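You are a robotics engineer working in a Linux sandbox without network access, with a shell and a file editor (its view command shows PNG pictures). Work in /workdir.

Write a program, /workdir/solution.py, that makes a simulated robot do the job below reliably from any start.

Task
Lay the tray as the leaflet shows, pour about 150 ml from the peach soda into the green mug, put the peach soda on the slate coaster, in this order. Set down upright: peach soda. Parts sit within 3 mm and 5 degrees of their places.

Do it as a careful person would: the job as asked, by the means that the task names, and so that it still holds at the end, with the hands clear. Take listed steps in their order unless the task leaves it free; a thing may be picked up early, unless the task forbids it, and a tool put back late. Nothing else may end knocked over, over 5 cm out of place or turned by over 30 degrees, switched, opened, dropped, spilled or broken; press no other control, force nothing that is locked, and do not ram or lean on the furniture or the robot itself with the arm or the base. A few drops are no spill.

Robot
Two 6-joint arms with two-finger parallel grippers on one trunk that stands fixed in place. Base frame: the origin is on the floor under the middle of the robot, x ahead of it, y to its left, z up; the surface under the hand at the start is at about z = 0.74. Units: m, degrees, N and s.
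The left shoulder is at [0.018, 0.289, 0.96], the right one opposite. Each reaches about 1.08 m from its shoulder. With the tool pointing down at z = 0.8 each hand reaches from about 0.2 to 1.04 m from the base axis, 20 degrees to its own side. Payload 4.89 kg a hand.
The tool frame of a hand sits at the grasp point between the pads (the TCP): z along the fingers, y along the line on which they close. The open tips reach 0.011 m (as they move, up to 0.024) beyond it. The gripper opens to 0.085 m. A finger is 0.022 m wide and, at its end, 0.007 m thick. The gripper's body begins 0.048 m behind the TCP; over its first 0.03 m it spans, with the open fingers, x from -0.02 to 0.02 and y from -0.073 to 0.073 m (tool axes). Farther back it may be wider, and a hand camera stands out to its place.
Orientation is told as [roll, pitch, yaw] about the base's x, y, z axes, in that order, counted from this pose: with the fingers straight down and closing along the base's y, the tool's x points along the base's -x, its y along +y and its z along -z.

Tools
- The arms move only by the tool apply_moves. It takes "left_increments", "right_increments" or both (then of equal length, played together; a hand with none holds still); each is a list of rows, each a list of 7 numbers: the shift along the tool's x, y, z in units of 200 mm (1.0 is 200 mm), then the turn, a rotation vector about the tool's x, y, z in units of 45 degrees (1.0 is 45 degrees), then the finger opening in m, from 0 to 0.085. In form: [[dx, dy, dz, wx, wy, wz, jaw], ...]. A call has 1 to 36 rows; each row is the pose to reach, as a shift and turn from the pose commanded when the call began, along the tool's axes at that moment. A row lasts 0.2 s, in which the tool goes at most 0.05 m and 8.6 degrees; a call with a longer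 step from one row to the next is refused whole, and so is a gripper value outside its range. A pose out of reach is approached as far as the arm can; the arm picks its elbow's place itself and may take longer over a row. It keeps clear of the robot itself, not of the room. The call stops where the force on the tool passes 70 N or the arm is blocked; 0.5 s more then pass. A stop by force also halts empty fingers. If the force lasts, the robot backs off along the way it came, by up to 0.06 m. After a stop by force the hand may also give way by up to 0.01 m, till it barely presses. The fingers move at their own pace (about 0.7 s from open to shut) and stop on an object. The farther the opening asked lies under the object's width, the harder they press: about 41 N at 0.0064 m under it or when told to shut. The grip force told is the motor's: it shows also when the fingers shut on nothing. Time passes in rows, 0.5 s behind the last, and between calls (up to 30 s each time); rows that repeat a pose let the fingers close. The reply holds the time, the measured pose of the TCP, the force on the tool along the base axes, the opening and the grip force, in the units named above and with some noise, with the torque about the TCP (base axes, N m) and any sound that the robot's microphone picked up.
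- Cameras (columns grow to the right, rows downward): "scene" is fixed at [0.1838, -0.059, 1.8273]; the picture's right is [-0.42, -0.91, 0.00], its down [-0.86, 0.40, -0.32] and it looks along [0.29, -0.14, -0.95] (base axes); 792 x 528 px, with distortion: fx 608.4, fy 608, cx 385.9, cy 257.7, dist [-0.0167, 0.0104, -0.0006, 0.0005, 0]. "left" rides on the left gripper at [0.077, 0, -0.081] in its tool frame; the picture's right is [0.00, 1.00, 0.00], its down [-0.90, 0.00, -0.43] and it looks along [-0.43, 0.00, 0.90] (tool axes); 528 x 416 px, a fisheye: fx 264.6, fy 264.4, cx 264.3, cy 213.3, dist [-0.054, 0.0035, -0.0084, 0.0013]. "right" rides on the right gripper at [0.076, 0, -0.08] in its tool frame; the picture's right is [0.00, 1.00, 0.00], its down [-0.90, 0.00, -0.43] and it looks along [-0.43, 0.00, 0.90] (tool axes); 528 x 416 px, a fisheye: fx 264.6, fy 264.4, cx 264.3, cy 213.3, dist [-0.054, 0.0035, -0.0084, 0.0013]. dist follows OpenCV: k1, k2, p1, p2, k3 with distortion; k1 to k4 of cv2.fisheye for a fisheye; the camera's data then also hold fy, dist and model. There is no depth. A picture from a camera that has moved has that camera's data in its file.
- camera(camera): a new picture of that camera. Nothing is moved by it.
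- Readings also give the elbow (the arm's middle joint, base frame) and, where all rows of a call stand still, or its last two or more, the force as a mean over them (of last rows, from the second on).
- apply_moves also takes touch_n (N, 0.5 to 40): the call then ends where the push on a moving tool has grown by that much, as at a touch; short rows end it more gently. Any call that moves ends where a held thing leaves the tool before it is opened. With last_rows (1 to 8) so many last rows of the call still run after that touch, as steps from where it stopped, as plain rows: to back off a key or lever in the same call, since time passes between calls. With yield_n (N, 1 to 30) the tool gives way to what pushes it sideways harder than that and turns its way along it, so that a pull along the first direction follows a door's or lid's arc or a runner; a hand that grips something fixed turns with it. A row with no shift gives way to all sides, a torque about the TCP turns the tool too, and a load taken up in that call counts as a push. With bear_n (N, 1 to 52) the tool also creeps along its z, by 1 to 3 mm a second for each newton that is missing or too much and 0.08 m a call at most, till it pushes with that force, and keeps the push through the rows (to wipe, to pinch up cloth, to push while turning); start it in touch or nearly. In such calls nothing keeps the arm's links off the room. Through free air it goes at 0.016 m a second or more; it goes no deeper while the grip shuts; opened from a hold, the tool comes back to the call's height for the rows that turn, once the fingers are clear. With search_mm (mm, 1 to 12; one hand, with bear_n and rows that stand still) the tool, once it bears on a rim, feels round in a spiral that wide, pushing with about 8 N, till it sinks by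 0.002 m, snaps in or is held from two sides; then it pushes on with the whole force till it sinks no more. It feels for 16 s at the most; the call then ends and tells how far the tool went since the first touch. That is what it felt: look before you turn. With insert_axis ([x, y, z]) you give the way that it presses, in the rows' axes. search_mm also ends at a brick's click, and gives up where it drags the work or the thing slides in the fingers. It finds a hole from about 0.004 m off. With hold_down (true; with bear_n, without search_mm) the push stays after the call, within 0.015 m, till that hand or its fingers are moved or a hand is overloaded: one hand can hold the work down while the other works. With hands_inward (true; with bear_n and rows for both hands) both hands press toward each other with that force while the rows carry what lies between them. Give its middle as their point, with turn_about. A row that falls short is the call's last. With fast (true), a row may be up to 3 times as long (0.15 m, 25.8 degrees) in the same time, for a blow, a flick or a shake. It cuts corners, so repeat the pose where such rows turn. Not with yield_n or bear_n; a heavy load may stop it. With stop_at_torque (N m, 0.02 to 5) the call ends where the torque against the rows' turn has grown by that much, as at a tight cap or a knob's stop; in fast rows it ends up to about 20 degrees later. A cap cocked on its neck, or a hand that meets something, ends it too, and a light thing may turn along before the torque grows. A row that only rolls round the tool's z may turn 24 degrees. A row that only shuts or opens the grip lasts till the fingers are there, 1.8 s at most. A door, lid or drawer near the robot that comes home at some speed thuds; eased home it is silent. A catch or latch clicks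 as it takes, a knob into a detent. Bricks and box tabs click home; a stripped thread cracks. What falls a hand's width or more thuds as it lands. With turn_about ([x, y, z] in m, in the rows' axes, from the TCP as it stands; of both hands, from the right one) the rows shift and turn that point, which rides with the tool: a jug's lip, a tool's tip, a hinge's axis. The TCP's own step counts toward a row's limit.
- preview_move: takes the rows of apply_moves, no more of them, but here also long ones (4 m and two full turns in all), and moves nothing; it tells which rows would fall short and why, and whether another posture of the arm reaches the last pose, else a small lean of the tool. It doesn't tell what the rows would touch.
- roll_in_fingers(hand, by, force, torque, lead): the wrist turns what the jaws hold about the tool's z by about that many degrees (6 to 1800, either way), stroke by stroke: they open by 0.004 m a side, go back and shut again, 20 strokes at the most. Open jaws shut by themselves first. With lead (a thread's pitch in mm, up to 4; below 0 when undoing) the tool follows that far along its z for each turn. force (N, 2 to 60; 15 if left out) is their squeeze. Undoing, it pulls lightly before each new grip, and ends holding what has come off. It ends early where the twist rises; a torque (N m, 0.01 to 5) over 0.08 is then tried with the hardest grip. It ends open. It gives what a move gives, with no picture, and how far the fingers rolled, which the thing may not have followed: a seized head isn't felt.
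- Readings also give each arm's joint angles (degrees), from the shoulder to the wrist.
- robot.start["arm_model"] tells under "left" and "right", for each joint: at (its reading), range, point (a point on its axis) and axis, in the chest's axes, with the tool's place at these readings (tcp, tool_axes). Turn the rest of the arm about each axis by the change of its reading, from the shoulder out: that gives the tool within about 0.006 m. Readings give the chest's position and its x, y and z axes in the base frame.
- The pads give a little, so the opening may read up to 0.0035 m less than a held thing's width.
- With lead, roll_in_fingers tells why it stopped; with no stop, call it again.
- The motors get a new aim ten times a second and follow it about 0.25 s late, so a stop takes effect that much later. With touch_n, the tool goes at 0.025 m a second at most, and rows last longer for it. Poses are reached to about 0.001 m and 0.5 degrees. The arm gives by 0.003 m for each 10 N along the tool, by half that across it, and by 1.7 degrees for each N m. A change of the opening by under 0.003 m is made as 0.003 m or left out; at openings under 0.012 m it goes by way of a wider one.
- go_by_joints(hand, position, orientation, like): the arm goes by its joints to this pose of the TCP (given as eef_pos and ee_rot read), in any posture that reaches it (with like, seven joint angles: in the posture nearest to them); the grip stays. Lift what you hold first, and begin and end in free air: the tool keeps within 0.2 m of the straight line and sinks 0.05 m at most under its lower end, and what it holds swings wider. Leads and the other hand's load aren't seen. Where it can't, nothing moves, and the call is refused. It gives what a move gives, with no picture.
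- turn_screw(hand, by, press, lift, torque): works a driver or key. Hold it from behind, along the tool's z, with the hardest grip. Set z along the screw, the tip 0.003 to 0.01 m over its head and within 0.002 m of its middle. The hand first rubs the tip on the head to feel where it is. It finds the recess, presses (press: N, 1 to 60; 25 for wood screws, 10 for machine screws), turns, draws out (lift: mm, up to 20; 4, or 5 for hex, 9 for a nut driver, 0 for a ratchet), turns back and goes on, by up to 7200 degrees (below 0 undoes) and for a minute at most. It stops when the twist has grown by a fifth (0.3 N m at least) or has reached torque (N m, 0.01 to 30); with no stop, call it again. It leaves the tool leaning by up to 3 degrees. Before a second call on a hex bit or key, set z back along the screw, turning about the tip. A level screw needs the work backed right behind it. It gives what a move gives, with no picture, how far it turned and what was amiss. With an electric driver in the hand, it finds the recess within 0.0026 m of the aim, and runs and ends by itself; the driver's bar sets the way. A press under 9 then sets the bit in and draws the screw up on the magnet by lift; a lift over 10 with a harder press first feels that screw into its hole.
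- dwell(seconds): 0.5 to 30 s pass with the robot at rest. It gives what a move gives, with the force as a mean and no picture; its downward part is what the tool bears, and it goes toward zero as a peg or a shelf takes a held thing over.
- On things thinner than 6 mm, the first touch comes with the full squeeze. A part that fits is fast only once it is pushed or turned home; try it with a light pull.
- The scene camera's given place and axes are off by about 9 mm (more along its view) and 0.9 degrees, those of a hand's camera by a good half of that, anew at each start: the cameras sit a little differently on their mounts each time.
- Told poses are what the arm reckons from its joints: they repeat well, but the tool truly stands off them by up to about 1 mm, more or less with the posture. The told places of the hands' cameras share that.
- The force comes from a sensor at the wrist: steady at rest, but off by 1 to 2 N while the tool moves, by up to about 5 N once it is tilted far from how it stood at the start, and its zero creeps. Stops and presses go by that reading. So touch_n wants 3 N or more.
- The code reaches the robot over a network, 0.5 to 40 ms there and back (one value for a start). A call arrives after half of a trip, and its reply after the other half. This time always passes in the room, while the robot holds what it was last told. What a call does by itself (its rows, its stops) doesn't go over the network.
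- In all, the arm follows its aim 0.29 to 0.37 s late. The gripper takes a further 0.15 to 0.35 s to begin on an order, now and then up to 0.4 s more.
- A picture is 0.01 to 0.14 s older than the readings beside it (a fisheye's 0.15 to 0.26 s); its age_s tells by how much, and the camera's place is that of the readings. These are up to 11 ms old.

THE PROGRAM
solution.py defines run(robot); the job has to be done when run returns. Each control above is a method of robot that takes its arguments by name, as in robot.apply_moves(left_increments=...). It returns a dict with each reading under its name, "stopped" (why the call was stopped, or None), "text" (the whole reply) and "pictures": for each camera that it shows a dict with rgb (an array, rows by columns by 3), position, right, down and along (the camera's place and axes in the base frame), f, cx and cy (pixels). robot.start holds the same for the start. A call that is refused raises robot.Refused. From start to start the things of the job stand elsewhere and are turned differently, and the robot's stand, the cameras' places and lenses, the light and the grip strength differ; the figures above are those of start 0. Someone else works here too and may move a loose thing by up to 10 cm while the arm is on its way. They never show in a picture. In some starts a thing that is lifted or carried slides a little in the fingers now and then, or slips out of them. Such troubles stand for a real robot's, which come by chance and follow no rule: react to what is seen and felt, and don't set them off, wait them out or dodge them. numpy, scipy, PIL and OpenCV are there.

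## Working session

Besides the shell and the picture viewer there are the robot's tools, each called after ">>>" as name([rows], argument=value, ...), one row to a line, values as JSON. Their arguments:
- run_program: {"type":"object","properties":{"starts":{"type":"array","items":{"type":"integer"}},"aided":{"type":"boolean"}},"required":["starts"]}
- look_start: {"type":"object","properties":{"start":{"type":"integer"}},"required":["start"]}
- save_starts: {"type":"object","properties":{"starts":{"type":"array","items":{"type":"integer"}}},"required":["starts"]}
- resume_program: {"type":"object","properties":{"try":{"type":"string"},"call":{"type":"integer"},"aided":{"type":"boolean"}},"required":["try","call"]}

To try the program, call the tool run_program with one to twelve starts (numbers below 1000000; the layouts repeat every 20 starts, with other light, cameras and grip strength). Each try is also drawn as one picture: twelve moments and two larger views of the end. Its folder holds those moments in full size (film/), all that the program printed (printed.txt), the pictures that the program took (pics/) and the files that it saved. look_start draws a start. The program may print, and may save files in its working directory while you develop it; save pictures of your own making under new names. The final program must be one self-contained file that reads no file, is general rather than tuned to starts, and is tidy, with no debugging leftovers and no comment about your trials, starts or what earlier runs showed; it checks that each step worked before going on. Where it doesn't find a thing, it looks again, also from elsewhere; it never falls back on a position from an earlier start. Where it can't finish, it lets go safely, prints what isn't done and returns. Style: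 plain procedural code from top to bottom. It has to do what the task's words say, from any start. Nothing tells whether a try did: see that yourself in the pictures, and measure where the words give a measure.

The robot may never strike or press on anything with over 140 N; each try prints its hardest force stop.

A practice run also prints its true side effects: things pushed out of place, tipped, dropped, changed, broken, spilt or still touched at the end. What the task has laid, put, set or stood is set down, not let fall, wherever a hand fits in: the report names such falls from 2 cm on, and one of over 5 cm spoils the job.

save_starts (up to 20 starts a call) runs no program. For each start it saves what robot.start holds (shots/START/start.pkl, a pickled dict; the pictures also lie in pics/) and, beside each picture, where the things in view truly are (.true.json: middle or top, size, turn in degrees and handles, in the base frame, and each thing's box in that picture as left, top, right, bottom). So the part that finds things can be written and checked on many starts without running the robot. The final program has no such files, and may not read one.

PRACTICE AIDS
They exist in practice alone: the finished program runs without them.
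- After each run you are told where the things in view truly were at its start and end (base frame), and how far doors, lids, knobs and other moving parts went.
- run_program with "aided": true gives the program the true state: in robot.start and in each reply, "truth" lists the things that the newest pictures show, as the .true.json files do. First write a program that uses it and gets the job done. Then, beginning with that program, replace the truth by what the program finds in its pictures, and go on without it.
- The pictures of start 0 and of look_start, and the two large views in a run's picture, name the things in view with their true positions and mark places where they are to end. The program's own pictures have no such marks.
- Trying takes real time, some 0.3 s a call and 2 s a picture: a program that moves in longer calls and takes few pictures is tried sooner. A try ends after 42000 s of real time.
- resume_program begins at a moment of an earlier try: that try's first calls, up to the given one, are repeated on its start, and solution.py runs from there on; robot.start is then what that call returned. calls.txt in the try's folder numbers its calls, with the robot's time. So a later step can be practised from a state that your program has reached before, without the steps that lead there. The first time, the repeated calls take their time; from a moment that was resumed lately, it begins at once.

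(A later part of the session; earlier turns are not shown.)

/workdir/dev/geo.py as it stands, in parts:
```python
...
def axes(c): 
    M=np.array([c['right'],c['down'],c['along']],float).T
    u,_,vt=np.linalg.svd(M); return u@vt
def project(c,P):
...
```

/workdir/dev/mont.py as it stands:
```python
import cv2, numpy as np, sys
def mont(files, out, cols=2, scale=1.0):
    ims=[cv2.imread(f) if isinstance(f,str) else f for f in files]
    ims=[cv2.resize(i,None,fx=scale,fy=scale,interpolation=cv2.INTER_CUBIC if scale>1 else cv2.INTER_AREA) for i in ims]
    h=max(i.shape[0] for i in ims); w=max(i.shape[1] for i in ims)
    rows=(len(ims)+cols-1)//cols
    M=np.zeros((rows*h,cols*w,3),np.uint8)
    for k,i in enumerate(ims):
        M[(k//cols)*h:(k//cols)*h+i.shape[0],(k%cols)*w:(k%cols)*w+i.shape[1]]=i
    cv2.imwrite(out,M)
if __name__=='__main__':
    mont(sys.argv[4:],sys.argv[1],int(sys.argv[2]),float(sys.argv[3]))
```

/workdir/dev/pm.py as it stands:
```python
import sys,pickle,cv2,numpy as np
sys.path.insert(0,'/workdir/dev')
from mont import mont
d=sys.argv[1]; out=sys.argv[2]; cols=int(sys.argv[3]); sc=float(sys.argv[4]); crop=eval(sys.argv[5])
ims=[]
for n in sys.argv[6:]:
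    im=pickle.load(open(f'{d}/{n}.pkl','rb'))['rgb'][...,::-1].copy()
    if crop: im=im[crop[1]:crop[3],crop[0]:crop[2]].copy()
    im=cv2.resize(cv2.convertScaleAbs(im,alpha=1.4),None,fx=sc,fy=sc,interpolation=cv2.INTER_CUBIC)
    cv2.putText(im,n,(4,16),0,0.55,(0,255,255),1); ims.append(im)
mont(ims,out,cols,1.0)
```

View /workdir/dev/a.png

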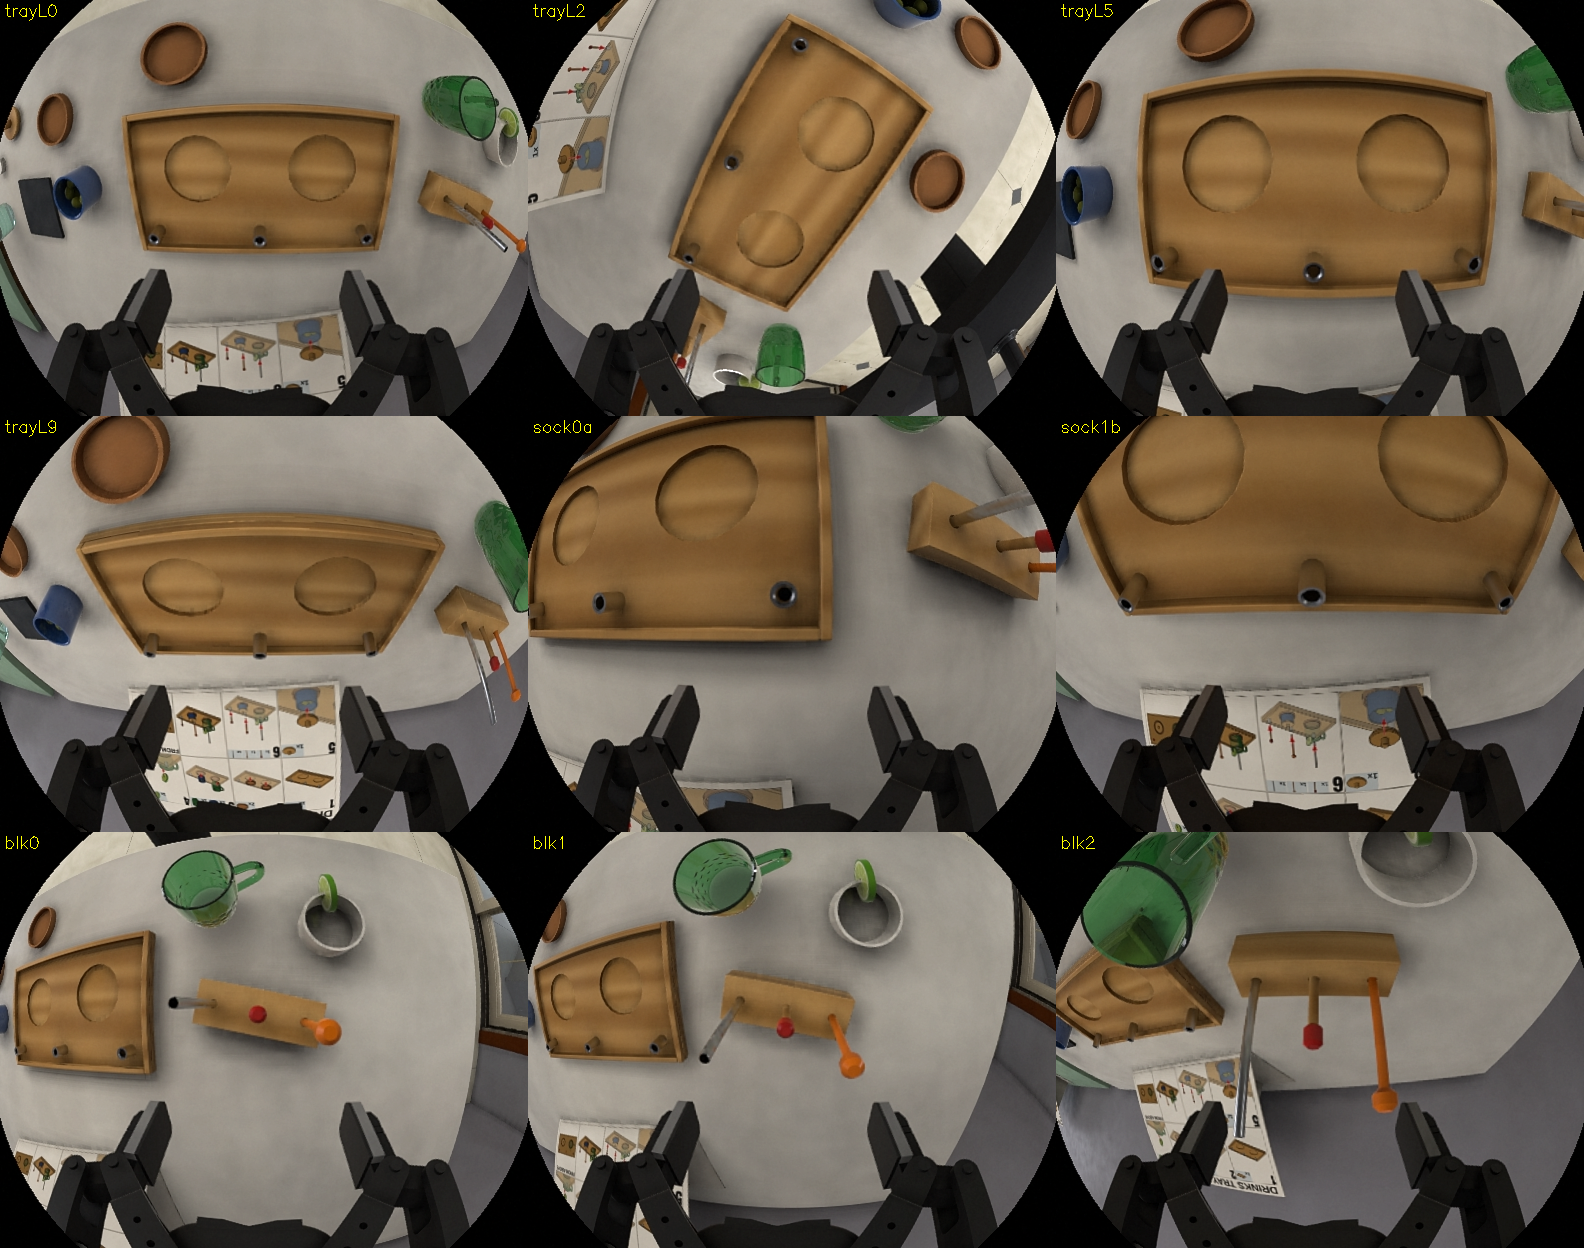

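View /workdir/dev/b.png

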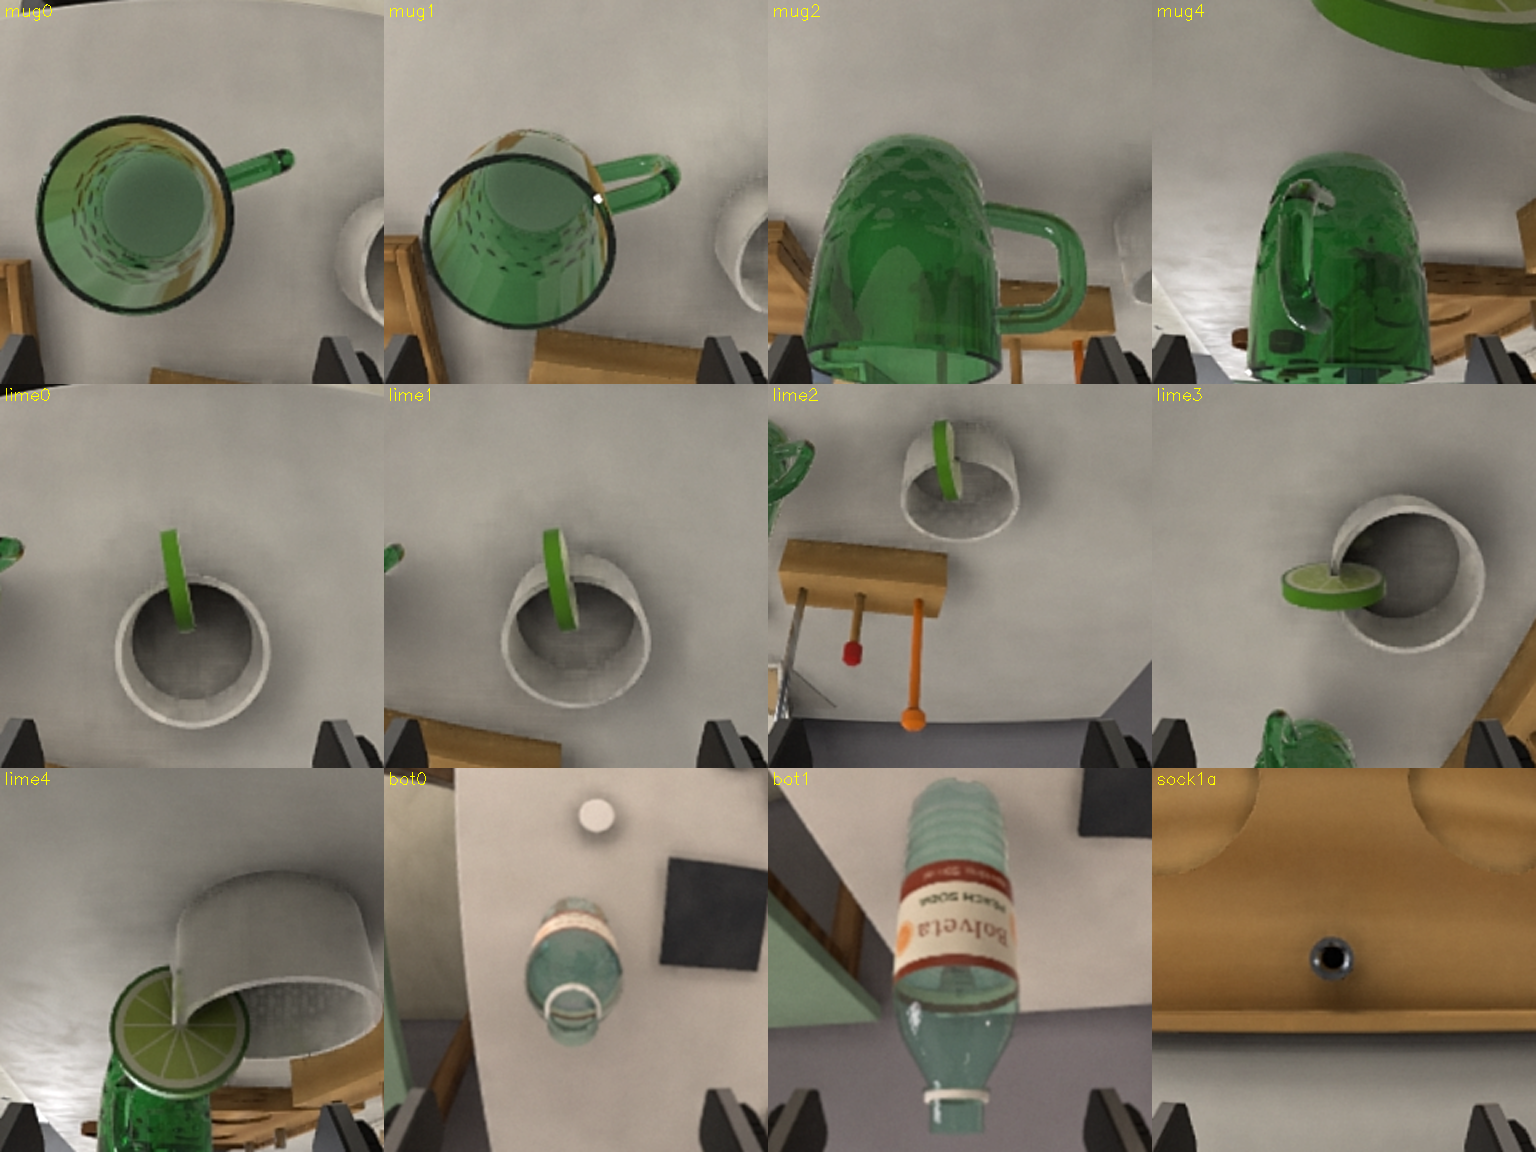

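View /workdir/dev/c.png

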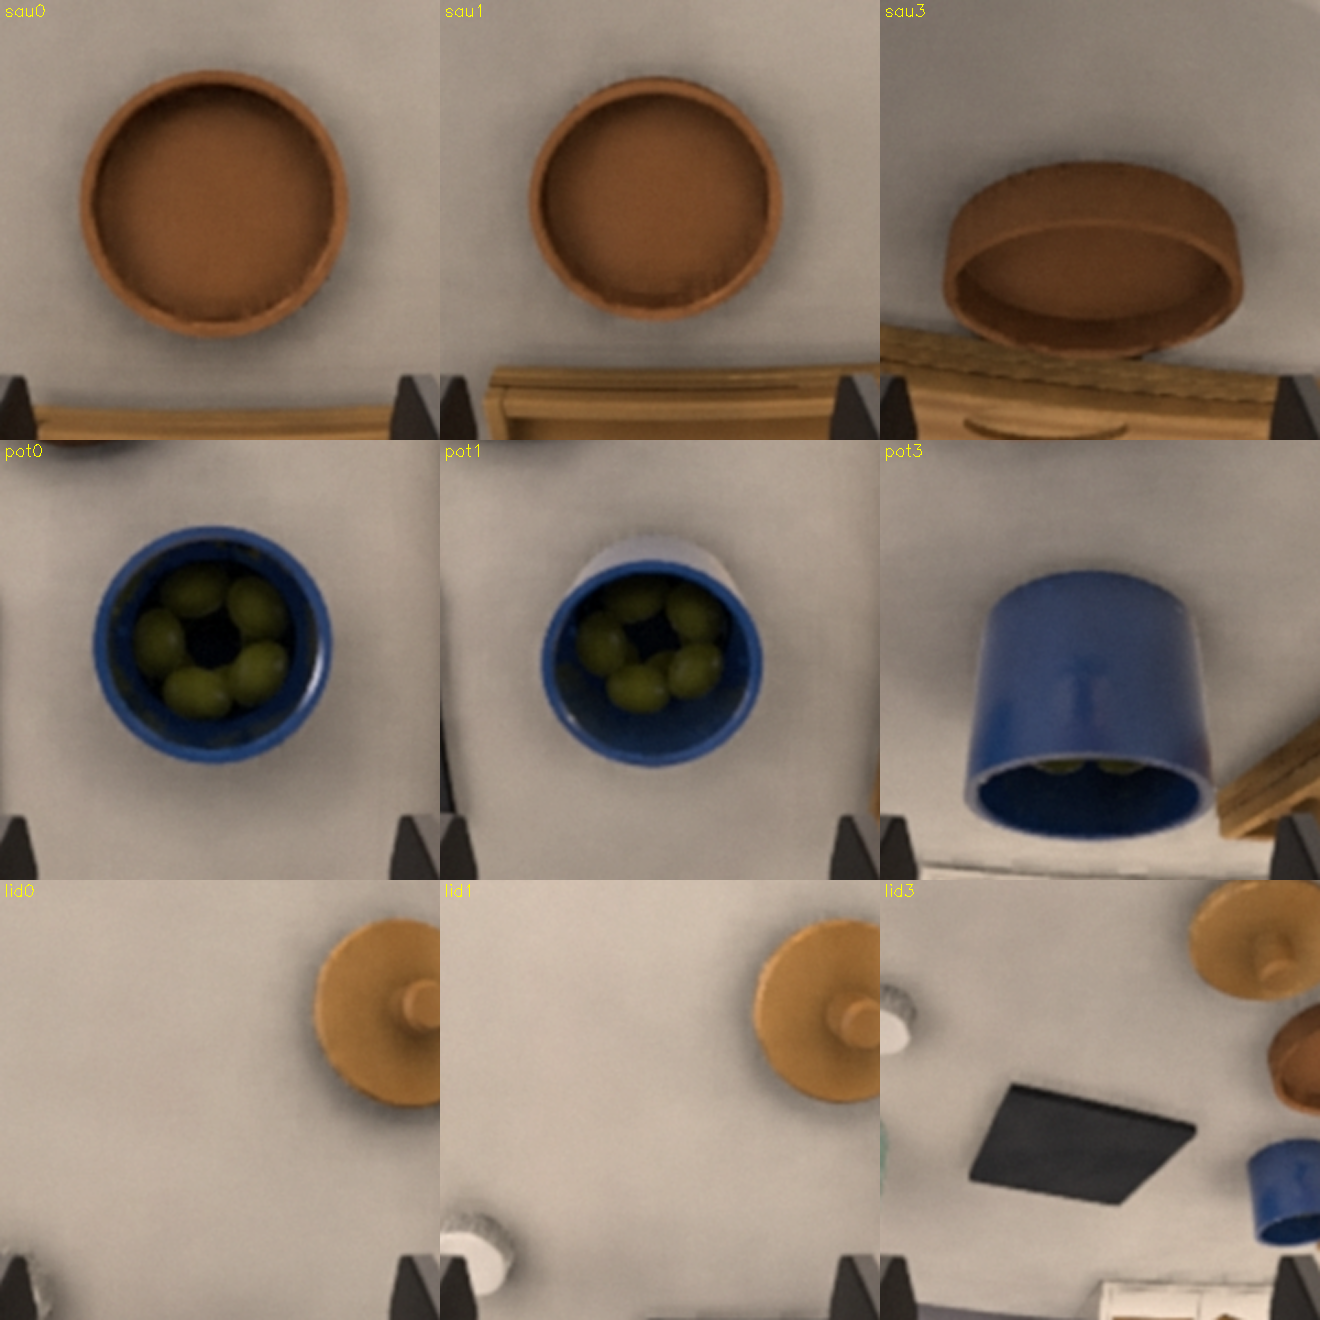

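```bash
cd /workdir
cat > dev/cal0.py <<'E'
import numpy as np, cv2, pickle, sys
from geo import *
from scipy.optimize import least_squares
from scipy.spatial.transform import Rotation as Rot
D='/workdir/runs/004_start0/'
def load(n):
    c=pickle.load(open(D+n+'.pkl','rb')); im=c['rgb'].astype(np.float32)
    px=im[:300].reshape(-1,3); m=px.mean(1); s=(px.max(1)-px.min(1))/(m+1)
    k=(m>60)&(s<0.35); c['img']=im/np.median(px[k],0); c['A']=axes(c); c['name']=n; return c
def cam(c,m):
    d=dict(c); A=c['A']@Rot.from_rotvec(m[3:6]).as_matrix(); d['position']=c['position']+c['A']@m[:3]; d['right'],d['down'],d['along']=A.T
    if len(m)>6: d['f']=c['f']*(1+m[6]); d['fy']=c['fy']*(1+m[6]); d['cx']=c['cx']+m[7]*264; d['cy']=c['cy']+m[8]*264; d['dist']=c['dist']+np.array([m[9],0,0,0])
    return d
WARM=np.array([1,0,-1.])
def circ(c,r,n):
    a=np.arange(n)*2*np.pi/n; N=np.stack([np.cos(a),np.sin(a),0*a],1); return np.array(c)+r*N,np.cross([0,0,1],N),N
def tray(x,eye):
    cx,cy,yaw,H,hx,hy,sx,sy,sz,sr,z0,bx=x
    R=Rot.from_rotvec([0,0,yaw]).as_matrix(); e=R.T@(eye-[cx,cy,0]); out=[]
    for n,h,l in(([1,0,0],hx,0.155),([-1,0,0],hx,0.155),([0,1,0],hy,0.085),([0,-1,0],hy,0.085)):
        n=np.array(n,float); t=np.cross([0,0,1],n); s=np.linspace(-l,l,int(l*200))
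        low=e@n>(0.09 if n[0] else 0.16)
        P=n*(h+bx*low)+s[:,None]*t+[0,0,z0 if low else 0.74+H]
        out.append((P,np.tile(t,(len(s),1)),np.tile(n,(len(s),1)),np.tile(WARM,(len(s),1))))
    for k in(-1,0,1):
        P,T,N=circ([sx,k*sy,sz],sr,16); out.append((P,T,N,np.tile(-WARM,(16,1))))
    P,T,N,C=[np.concatenate(a) for a in zip(*out)]
    return P@R.T+[cx,cy,0],T@R.T,N@R.T,C
def find(c,E,k):
    P,T,N,C=E; u=project(c,P); t=project(c,P+T*1e-4)-u; n=np.stack([t[:,1],-t[:,0]],1); n/=np.linalg.norm(n,axis=1)[:,None]
    n*=np.sign(((project(c,P+N*1e-4)-u)*n).sum(1))[:,None]
    s=np.arange(-k-1.5,k+1.51,0.5); g=(u[:,None]+s[None,:,None]*n[:,None]).astype(np.float32)
    pr=(cv2.remap(cv2.GaussianBlur(c['img'],(0,0),0.7),g[...,0],g[...,1],cv2.INTER_CUBIC)*C[:,None]).sum(2)
    d=pr[:,:-4]-pr[:,4:]; s=s[2:-2]; i=d[:,1:-1].argmax(1)+1; j=np.arange(len(i))
    a,b,e=d[j,i-1],d[j,i],d[j,i+1]; ok=(b>=a)&(b>=e)&(b>0.06)
    off=s[i]+0.25*(a-e)/np.minimum(a-2*b+e,-1e-6)
    ok&=(np.hypot(u[:,0]-264,u[:,1]-213)<250)&(u[:,1]>4)&((u[:,1]<262)|((abs(u[:,0]-260)<70)&(u[:,1]<340)))
    return u+off[:,None]*n,n,ok
x0=np.array([0.54,-0.05,0,0.022,0.09,0.16,0.062,0.13,0.781,0.008,0.74,0])
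def solve(views,free,nm=6,verbose=True,x=None):
    x=x0.copy() if x is None else x.copy(); m=np.zeros(nm)
    for k in(14,8,4,2.5,2):
        obs=[find(cam(c,m),tray(x,c['position']),k) for c in views]
        def res(v,split=False):
            xx=x.copy(); xx[free]=v[nm:]
            r=[((project(cam(c,v[:nm]),tray(xx,c['position'])[0])-q)*n).sum(1)[ok] for c,(q,n,ok) in zip(views,obs)]
            return r if split else np.concatenate(r)
        v=least_squares(res,np.r_[m,x[free]],loss='cauchy',f_scale=k/5,x_scale=0.001).x; m=v[:nm]; x[free]=v[nm:]
    np.set_printoptions(suppress=True,precision=2,linewidth=200)
    print('mount mm/mrad',m*1000,'x',x[free]*1000)
    if verbose: print([(c['name'],len(r),round(float(np.median(abs(r))),2)) for c,r in zip(views,res(v,True))])
    return m,x
if __name__=='__main__':
    L=[load(f'trayL{k}') for k in range(10)]+[load(f'sock{k}{a}') for k in range(3) for a in 'ab']
    Rr=[load(f'trayR{k}') for k in range(7)]
    allf=list(range(12))
    mL,x=solve(L,allf); solve(L,allf,10); mR,_=solve(Rr,allf); solve(Rr,allf,10)
    pickle.dump((mL,mR,x),open('cal0.pkl','wb'))
    ims=[]
    for c,z in((L[5],0.752),(L[0],0.752)):
        Y,X=np.meshgrid(np.arange(0.13,-0.23,-0.0003),np.arange(0.645,0.435,-0.0003)); uv=project(cam(c,mL),np.stack([X,Y,X*0+z],-1)).astype(np.float32)
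        ims.append(cv2.convertScaleAbs(cv2.remap(c['rgb'][...,::-1],uv[...,0],uv[...,1],cv2.INTER_CUBIC),alpha=1.5))
    cv2.imwrite('a.png',ims[0])
E
cd dev && time python3 cal0.py
```

```text
mount mm/mrad [ 5.09 -4.95 -4.49  0.6   3.18  0.97] x [538.92 -48.73   0.17  23.74  89.72 159.71  61.16 130.02 780.66   7.54 726.78  -9.33]
[('trayL0', 144, 0.13), ('trayL1', 139, 0.17), ('trayL2', 134, 0.21), ('trayL3', 138, 0.14), ('trayL4', 129, 0.11), ('trayL5', 102, 0.13), ('trayL6', 139, 0.15), ('trayL7', 121, 0.11), ('trayL8', 136, 0.18), ('trayL9', 119, 0.12), ('sock0a', 77, 0.11), ('sock0b', 72, 0.15), ('sock1a', 118, 0.22), ('sock1b', 88, 0.23), ('sock2a', 80, 0.16), ('sock2b', 74, 0.14)]
mount mm/mrad [ 5.1  -5.   -4.22  1.68  5.88  1.07 -0.82  2.56 -1.17 -0.23] x [538.92 -48.74   0.3   23.76  89.71 159.7   61.17 130.01 780.64   7.54 726.82  -9.33]
[('trayL0', 144, 0.13), ('trayL1', 139, 0.16), ('trayL2', 134, 0.2), ('trayL3', 138, 0.14), ('trayL4', 129, 0.1), ('trayL5', 102, 0.14), ('trayL6', 139, 0.17), ('trayL7', 121, 0.11), ('trayL8', 136, 0.18), ('trayL9', 119, 0.11), ('sock0a', 77, 0.13), ('sock0b', 72, 0.13), ('sock1a', 118, 0.22), ('sock1b', 89, 0.24), ('sock2a', 80, 0.16), ('sock2b', 74, 0.18)]
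mount mm/mrad [  2.89  -1.79 -13.64  -0.24  -0.63   3.03] x [539.77 -49.77  -0.38  23.74  89.83 159.8   61.19 130.25 780.72   7.63 739.27  -2.29]
[('trayR0', 144, 0.12), ('trayR1', 139, 0.18), ('trayR2', 138, 0.14), ('trayR3', 109, 0.17), ('trayR4', 139, 0.12), ('trayR5', 122, 0.12), ('trayR6', 117, 0.12)]
mount mm/mrad [  3.01  -1.98 -13.66  -1.9    2.62   3.35   2.09   3.51   0.76  -3.06] x [539.79 -49.79  -0.47  23.9   89.64 159.53  61.06 130.04 780.84   7.62 749.24   3.48]
[('trayR0', 144, 0.13), ('trayR1', 139, 0.17), ('trayR2', 138, 0.11), ('trayR3', 109, 0.16), ('trayR4', 139, 0.13), ('trayR5', 122, 0.12), ('trayR6', 116, 0.12)]
real	0m12.736s
user	0m22.565s
sys	0m0.264s
```

View /workdir/dev/a.png

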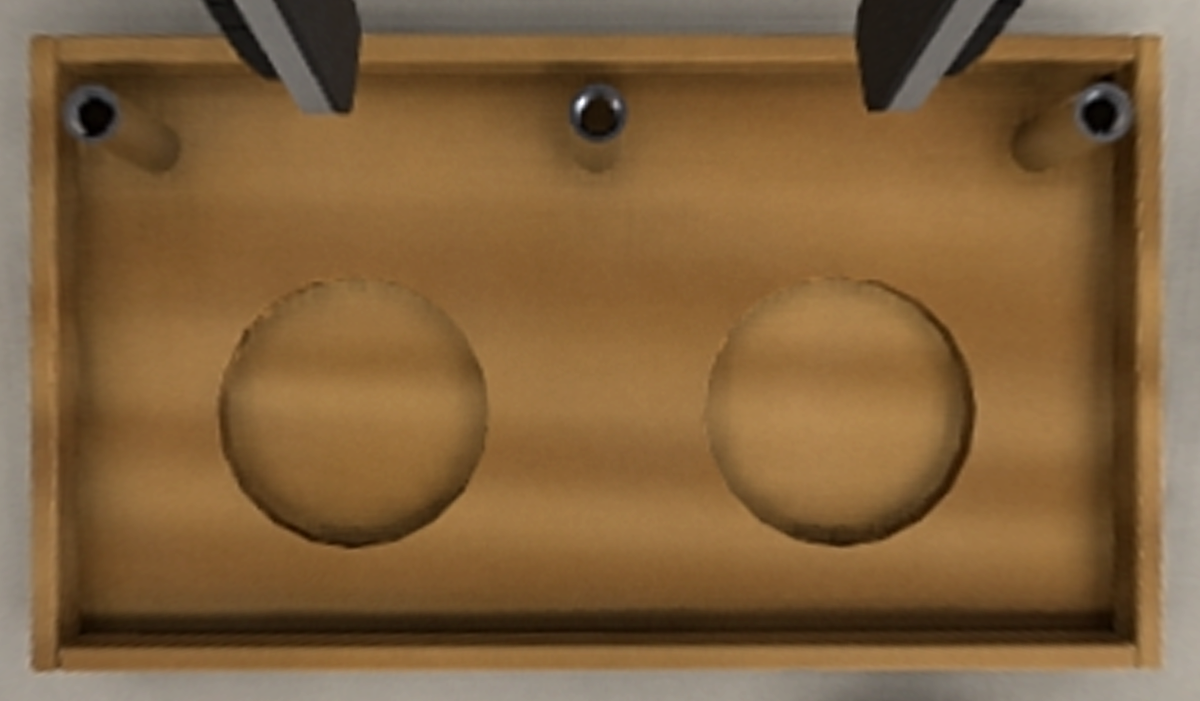

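```bash
cd /workdir/dev && cat > meas0.py <<'E'
from cal0 import *
from mont import mont
mL,mR,x=pickle.load(open('cal0.pkl','rb'))
np.set_printoptions(suppress=True,precision=2,linewidth=200)
LUM=np.ones(3)/3
def fitc(name,views,x,C,ks=(4,2.5,2),fixz=False):
    x=np.array(x,float)
    def mod(v):
        P,T,N=circ([v[0],v[1],x[2] if fixz else v[2]],v[3],60); return P,T,N,np.tile(C,(60,1))
    for k in ks:
        obs=[find(c,mod(x),k) for c in views]
        res=lambda v: np.concatenate([((project(c,mod(v)[0])-q)*n).sum(1)[ok] for c,(q,n,ok) in zip(views,obs)])
        x=least_squares(res,x,loss='cauchy',f_scale=k/5,x_scale=0.001).x
    print(name,x*1000,len(res(x)),np.median(abs(res(x))).round(2)); return x
VL=lambda *n:[cam(load(a),mL) for a in n]
VR=lambda *n:[cam(load(a),mR) for a in n]
def plane(c,o,u,v,w,h,res):
    A,B=np.meshgrid(np.arange(-w,w,res),np.arange(h,-h,-res)); uv=project(c,np.array(o)+A[...,None]*u+B[...,None]*np.array(v)).astype(np.float32)
    im=cv2.convertScaleAbs(cv2.remap(c['rgb'][...,::-1],uv[...,0],uv[...,1],cv2.INTER_CUBIC),alpha=1.5)
    for k in range(-int(h*100),int(h*100)+1):
        y=int((h-k/100)/res); cv2.line(im,(0,y),(12,y),(0,255,255)); cv2.putText(im,f'{(o[2]+k/100-0.74)*1000:.0f}',(14,y+4),0,0.35,(0,255,255))
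    return im
if __name__=='__main__':
    T=VR(*[f'trayR{k}' for k in range(7)])
    for y in(0.023,-0.123): fitc('recess',T,[0.522,y,0.752,0.0405],-LUM*2,(2,2,1.5))
    fitc('hole',VL('sock0a','sock0b','sock1a','trayL5'),[0.600,0.0813,0.781,0.005],-LUM,(2,2))
    V=VR('sau0','sau1','sau2'); fitc('sau out',V,[0.383,-0.147,0.756,0.039],WARM,fixz=True); fitc('sau in',V,[0.383,-0.147,0.756,0.035],-LUM*2,(2,2),True)
    V=VR('pot0','pot1','pot2'); fitc('pot out',V,[0.54,-0.302,0.79,0.031],-WARM,fixz=True); fitc('pot out',V,[0.54,-0.302,0.79,0.031],np.array([-1,0,0]));fitc('pot in',V,[0.54,-0.302,0.79,0.0275],np.array([0,0,-1]),(2,2),True)
    V=VR('lid0','lid1','lid2'); fitc('lid out',V,[0.381,-0.428,0.754,0.031],WARM); fitc('knob',V,[0.381,-0.428,0.772,0.008],LUM*2,(3,2),True)
    V=VL('mug0','mug1','mug3'); m=fitc('mug out',V,[0.419,0.186,0.828,0.037],-LUM); fitc('mug in',V,[*m[:3],0.0345],LUM,(2,2))
    ims=[]
    for c,o,w,h,res in((VL('mug2')[0],[*m[:2],0.79],0.075,0.06,0.00025),(VR('bot1')[0],[0.587,-0.585,0.85],0.05,0.12,0.00025),(VL('blk2')[0],[0.556,0.246,0.83],0.075,0.09,0.0002)):
        d=np.array(o)-c['position']; u=np.cross(d,[0,0,1]); u/=np.linalg.norm(u); print(c['position'],o); ims.append(plane(c,o,u,[0,0,1],w,h,res))
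    li=plane(VL('lime4')[0],[0.414,0.324,0.78],np.array([np.cos(0.175),np.sin(0.175),0]),[0,0,1],0.045,0.035,0.00015)
    M=np.zeros((960,1760,3),np.uint8)
    for im,(x0,y0) in zip(ims+[li],((0,0),(600,0),(1000,0),(0,485))): M[y0:y0+im.shape[0],x0:x0+im.shape[1]]=im[:960]
    cv2.imwrite('a.png',M)
E
python3 meas0.py
```

```text
recess [522.78  22.02 754.97  40.09] 365 0.2
recess [ 522.96 -122.01  754.52   40.18] 346 0.22
hole [599.82  81.32 779.81   4.47] 198 0.23
sau out [ 382.62 -147.05  755.62   39.04] 177 0.18
sau in [ 382.21 -147.38  756.     35.13] 180 0.42
pot out [ 539.86 -302.17  790.02   30.82] 180 0.25
pot out [ 540.01 -302.15  789.     31.05] 180 0.17
pot in [ 539.48 -302.28  790.     27.24] 180 0.39
lid out [ 380.78 -427.54  751.32   31.18] 180 0.29
knob [ 380.01 -428.97  772.      7.25] 150 0.5
mug out [418.73 185.76 827.54  36.9 ] 177 0.26
mug in [418.59 185.75 828.09  33.81] 170 0.25
[0.27 0.21 0.86] [np.float64(0.418728376978887), np.float64(0.1857618005542159), 0.79]
[ 0.39 -0.55  0.97] [0.587, -0.585, 0.85]
[0.39 0.29 0.92] [0.556, 0.246, 0.83]
```

View /workdir/dev/a.png

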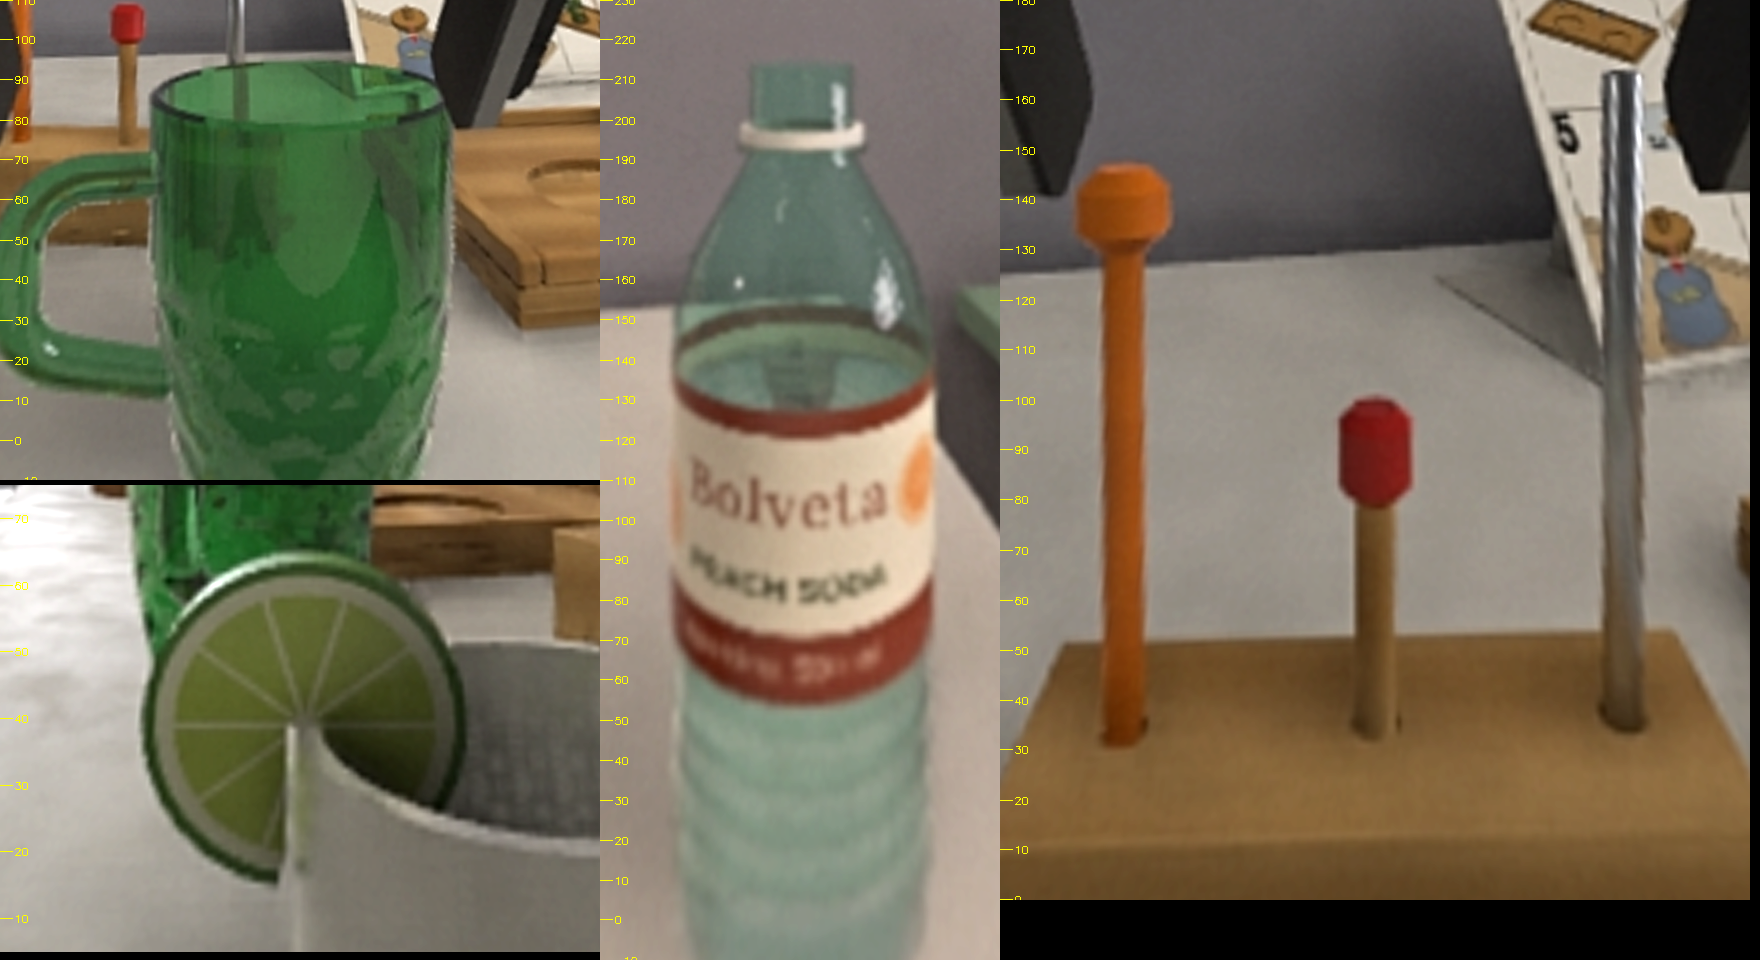

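```bash
cd /workdir
cat > dev/p1_base.py <<'E'
"""Lay the drinks tray, pour 150 ml of peach soda into the mug and put the bottle on the coaster.

The leaflet asks for: a cork saucer in each recess; the mug on the left saucer with its handle to the
left and the olive pot on the right one; the lime slice on the far side of the mug's rim; the lid on
the pot; straw, stirrer and olive pick in the left, middle and right socket.

A pose of a hand is six numbers: x, y, z of the TCP, then yaw (about the vertical), lean (fingertips
swung forward about the closing line) and tip (about the level line along the yaw), in degrees.
"""
import cv2
import numpy as np
from scipy.optimize import least_squares
from scipy.spatial.transform import Rotation

HANDS = ("left", "right")
X, Y, UP = np.eye(3)
FINGERS_DOWN = np.diag([-1.0, 1.0, -1.0])
WIDE = 0.085
TABLE = 0.74

# Sizes of the things in m. Heights count from a thing's foot; places on the tray are in its own axes.
TRAY_HALF, TRAY_WALL, TRAY_FLOOR = (0.09, 0.16), 0.024, 0.014
RECESSES, RECESS_FLOOR = {"left": (-0.017, 0.072), "right": (-0.017, -0.072)}, 0.010
SOCKETS = {"straw": (0.061, 0.13), "stirrer": (0.061, 0.0), "pick": (0.061, -0.13)}
SOCKET_TOP, SOCKET_RADIUS = 0.041, 0.0076

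state = {}


# ---------------------------------------------------------------- geometry

def turn(axis, degrees):
    """Rotation matrix (or matrices) about an axis."""
    return Rotation.from_rotvec(np.multiply.outer(np.radians(degrees), axis)).as_matrix()


def heading(degrees):
    angle = np.radians(degrees)
    return np.stack([np.cos(angle), np.sin(angle), 0 * angle], -1)


def bearing(vector):
    return np.degrees(np.arctan2(vector[..., 1], vector[..., 0]))


def wrap(degrees, period=360.0):
    return (degrees + period / 2) % period - period / 2


def norm(vector):
    return np.linalg.norm(vector, axis=-1)


def unit(vector):
    return vector / (norm(vector)[..., None] + 1e-12)


def pose_at(point, yaw=0.0, lean=0.0, tip=0.0):
    return np.array([*point, yaw, lean, tip], float)


def shifted(pose, shift):
    return pose + np.r_[shift, 0.0, 0.0, 0.0]


def tool_axes(pose):
    return turn(UP, pose[..., 3]) @ turn(X, pose[..., 5]) @ turn(Y, -pose[..., 4]) @ FINGERS_DOWN


def fingertip(opening):
    """How far the fingertips reach beyond the TCP at an opening."""
    return float(np.interp(opening, [0.0, 0.02, 0.04, 0.06, 0.075, 0.085],
                           [0.024, 0.024, 0.0225, 0.019, 0.0148, 0.011]))


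# ---------------------------------------------------------------- moving

def reading(hand, name):
    return np.array(state["reply"][f"{hand}_{name}"], float)


def measured(hand):
    angles = reading(hand, "ee_rot")
    return reading(hand, "eef_pos"), Rotation.from_euler("xyz", angles, degrees=True).as_matrix() @ FINGERS_DOWN


def sample_path(corners, step, swing, eased=False):
    """Poses along straight legs, no farther apart than step (m) and swing (degrees)."""
    poses = []
    for a, b in zip(corners[:-1], corners[1:]):
        rows = max(norm(b[:3] - a[:3]) / step, norm(b[3:] - a[3:]) / swing)
        if rows < 1e-6:
            continue
        count = int(np.ceil(rows * np.pi / 2 + 1 if eased else rows))
        part = np.arange(1, count + 1) / count
        poses.extend(a + np.outer((1 - np.cos(np.pi * part)) / 2 if eased else part, b - a))
    return np.array(poses or [corners[-1]])


def move(hand, corners, step=0.04, swing=7.5, rest=0, eased=False, **options):
    """Go through the poses in straight legs. Returns why the move was stopped, or None."""
    start = np.r_[reading(hand, "eef_pos"), state["pose"][hand][3:]]
    poses = sample_path([start, *corners], step, swing, eased)
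    goals = list(zip(poses, tool_axes(poses))) + [(poses[-1], tool_axes(poses[-1]))] * rest
    while goals:
        point, axes = measured(hand)
        rows, last = [], np.zeros(6)
        while goals and len(rows) < 36:
            pose, goal_axes = goals[0]
            aim = np.r_[axes.T @ (pose[:3] - point), Rotation.from_matrix(axes.T @ goal_axes).as_rotvec(degrees=True)]
            if rows and norm(aim[3:]) > 150:
                break
            excess = max(norm(aim[:3] - last[:3]) / 0.049, norm(aim[3:] - last[3:]) / 8.5, 1.0)
            last = last + (aim - last) / excess
            rows.append([*map(float, last[:3] / 0.2), *map(float, last[3:] / 45), state["jaw"][hand]])
            if excess == 1.0 or len(rows) == 36:
                goals.pop(0)
        state["reply"] = state["robot"].apply_moves(**{f"{hand}_increments": rows}, **options)
        if state["reply"]["stopped"]:
            point, axes = measured(hand)
            apart = norm(poses[:, :3] - point) + 0.2 * norm((tool_axes(poses) - axes).reshape(-1, 9))
            state["pose"][hand] = np.r_[point, poses[np.argmin(apart), 3:]]
            return state["reply"]["stopped"]
    state["pose"][hand] = poses[-1]
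    return None


def set_jaw(hand, opening):
    state["jaw"][hand] = float(np.clip(opening, 0.0, WIDE))
    rows = [[0.0] * 6 + [state["jaw"][hand]]] * 3
    state["reply"] = state["robot"].apply_moves(**{f"{hand}_increments": rows})
    return float(reading(hand, "opening"))


def begin(robot):
    state.clear()
    state.update(robot=robot, reply=robot.start, pose={}, jaw={}, mount={}, things={})
    for hand in HANDS:
        point, axes = measured(hand)
        yaw, tip, pitch = Rotation.from_matrix(axes @ FINGERS_DOWN).as_euler("ZXY", degrees=True)
        state["pose"][hand] = pose_at(point, yaw, -pitch, tip)
        state["jaw"][hand] = WIDE
        state["mount"][hand] = np.zeros(6)


E
cat > dev/p2_cam.py <<'E'
# ---------------------------------------------------------------- cameras

def make_view(hand, picture):
    """A hand camera's picture, white-balanced on the table, with the data to map it into the room."""
    u, _, vt = np.linalg.svd(np.array([picture["right"], picture["down"], picture["along"]], float).T)
    image = cv2.GaussianBlur(np.asarray(picture["rgb"], np.float32), (0, 0), 0.7)
    pixels = image[20:300:2, 60:-60:2].reshape(-1, 3)
    light = pixels.mean(1)
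    plain = (light > 0.6 * np.percentile(light, 90)) & (np.ptp(pixels, axis=1) < 0.4 * light)
    white = np.median(pixels[plain], 0) if plain.sum() > 300 else np.full(3, np.percentile(light, 90), np.float32)
    return {"hand": hand, "image": image / white, "told": (np.array(picture["position"], float), u @ vt),
            "focal": np.array([picture["f"], picture["fy"]]), "centre": np.array([picture["cx"], picture["cy"]]),
            "dist": np.array(picture["dist"], float), "tool": measured(hand),
            "opening": float(reading(hand, "opening")), "masks": {}}


def take_view(hand):
    reply = state["robot"].camera(camera=hand)
    return make_view(hand, reply["pictures"][hand])


def camera_pose(view, mount=None):
    """Place and axes of the camera, corrected by how it sits on its mount."""
    mount = state["mount"][view["hand"]] if mount is None else mount
    place, axes = view["told"]
    return place + axes @ mount[:3], axes @ Rotation.from_rotvec(mount[3:]).as_matrix()


def lens(view, angle):
    k, square = view["dist"], angle * angle
    return 1 + square * (k[0] + square * (k[1] + square * (k[2] + square * k[3])))


def project(view, points, mount=None):
    eye, axes = camera_pose(view, mount)
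    local = (points - eye) @ axes
    angle = np.minimum(np.arctan2(norm(local[..., :2]), local[..., 2]), 1.5)
    return view["centre"] + view["focal"] * unit(local[..., :2]) * (angle * lens(view, angle))[..., None]


def sample(image, pixels, how=cv2.INTER_LINEAR):
    """Values of an image at a two-dimensional array of pixel places."""
    return cv2.remap(image, pixels.astype(np.float32), None, how)


def open_mask(view):
    """1 where the picture shows the room, 0 on the gripper and outside the lens's circle."""
    if "open" not in view["masks"]:
        mask = np.zeros(view["image"].shape[:2], np.uint8)
        cv2.circle(mask, tuple(int(v) for v in view["centre"]), int(view["focal"][0]), 1, -1)
        half, (point, axes) = view["opening"] / 2, view["tool"]
        tip = fingertip(view["opening"])
        finger = [(0.011, half, tip), (0.011, half + 0.008, tip), (0.011, half, tip - 0.04),
                  (0.011, half + 0.02, tip - 0.04)]
        linkage = [(0.02, half + 0.002, tip - 0.037), (0.015, half + 0.032, tip - 0.045),
                   (0.02, 0.0, -0.085), (0.02, 0.07, -0.085)]
        palm = [(0.02, 0.0, -0.05), (0.02, 0.03, -0.05), (0.038, 0.0, -0.075), (0.038, 0.04, -0.075)]
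        for part in (finger, linkage, palm):
            for side in (-1, 1):
                corners = np.array([(sign * x, side * y, z) for x, y, z in part for sign in (-1, 1)])
                hull = cv2.convexHull(project(view, point + corners @ axes.T).astype(np.int32))
                cv2.fillConvexPoly(mask, hull, 0)
        mask[[0, -1]] = 0
        view["masks"]["open"] = cv2.erode(mask, np.ones((9, 9), np.uint8)).astype(np.float32)
    return view["masks"]["open"]


E
cat > dev/x3.py <<'E'
import pickle
def find_tray_rough(views):
    xs,ys=np.arange(0.2,1.15,0.004),np.arange(-0.7,0.8,0.004)
    G=np.stack([*np.meshgrid(xs,ys,indexing='ij'),np.full((len(xs),len(ys)),0.76)],-1)
    num=0;den=1e-3
    for v in views:
        h=cv2.cvtColor(v['image'],cv2.COLOR_RGB2HSV); m=((h[...,0]>26)&(h[...,0]<48)&(h[...,1]>0.33)).astype(np.float32)
        uv=project(v,G); w=sample(open_mask(v),uv); num=num+w*sample(m,uv); den=den+w
    M=(num/den).astype(np.float32); s=cv2.blur(M,(80,45)); i,j=np.unravel_index(s.argmax(),s.shape)
    return xs[i],ys[j],s.max()
def snap(hand,name):
    r=state['robot'].camera(camera=hand)
    pickle.dump({'hand':hand,'picture':dict(r['pictures'][hand]),'reply':{k:v for k,v in state['reply'].items() if k!='pictures'},'truth':r.get('truth'),'keys':list(r.keys())},open(name+'.pkl','wb'))
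def run(robot):
    begin(robot)
    x,y,s=find_tray_rough([make_view(h,robot.start['pictures'][h]) for h in HANDS])
    for h,sg in(('left',1),('right',-1)):
        move(h,[pose_at([x-0.08,y+sg*0.36,1.08])],rest=3); snap(h,h+'0')
    for h,sg in(('left',1),('right',-1)):
        move(h,[pose_at([x-0.04,y+sg*0.08,1.02],-sg*100)],rest=3); snap(h,h+'1')
        move(h,[pose_at([x-0.04,y+sg*0.03,1.0],0)],rest=3); snap(h,h+'2')
        move(h,[pose_at([x-0.04,y+sg*0.08,1.02],sg*80)],rest=3); snap(h,h+'3')
        if h=='left': move(h,[pose_at([x-0.08,y+sg*0.40,1.08])])
E
cat dev/p1_base.py dev/p2_cam.py dev/x3.py > solution.py; python3 - <<'E'
import solution as s,pickle,types
for k in range(20):
    r=types.SimpleNamespace(start=pickle.load(open(f'shots/{k}/start.pkl','rb'))); s.begin(r)
    print(k,s.np.round(s.find_tray_rough([s.make_view(h,r.start['pictures'][h]) for h in s.HANDS]),3),end='; ')
E
```

```text
0 [ 0.544 -0.056  0.956]; 1 [ 0.644 -0.056  0.975]; 2 [0.636 0.052 0.975]; 3 [0.688 0.108 0.974]; 4 [0.68  0.008 0.974]; 5 [0.644 0.108 0.982]; 6 [0.684 0.152 0.962]; 7 [ 0.544 -0.044  0.973]; 8 [0.54  0.048 0.966]; 9 [0.732 0.052 0.956]; 10 [0.532 0.    0.978]; 11 [0.636 0.048 0.979]; 12 [0.684 0.148 0.974]; 13 [0.636 0.06  0.984]; 14 [0.628 0.012 0.969]; 15 [0.74 0.   0.99]; 16 [0.684 0.092 0.975]; 17 [0.692 0.104 0.973]; 18 [0.64  0.004 0.944]; 19 [0.692 0.096 0.983]; 
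```

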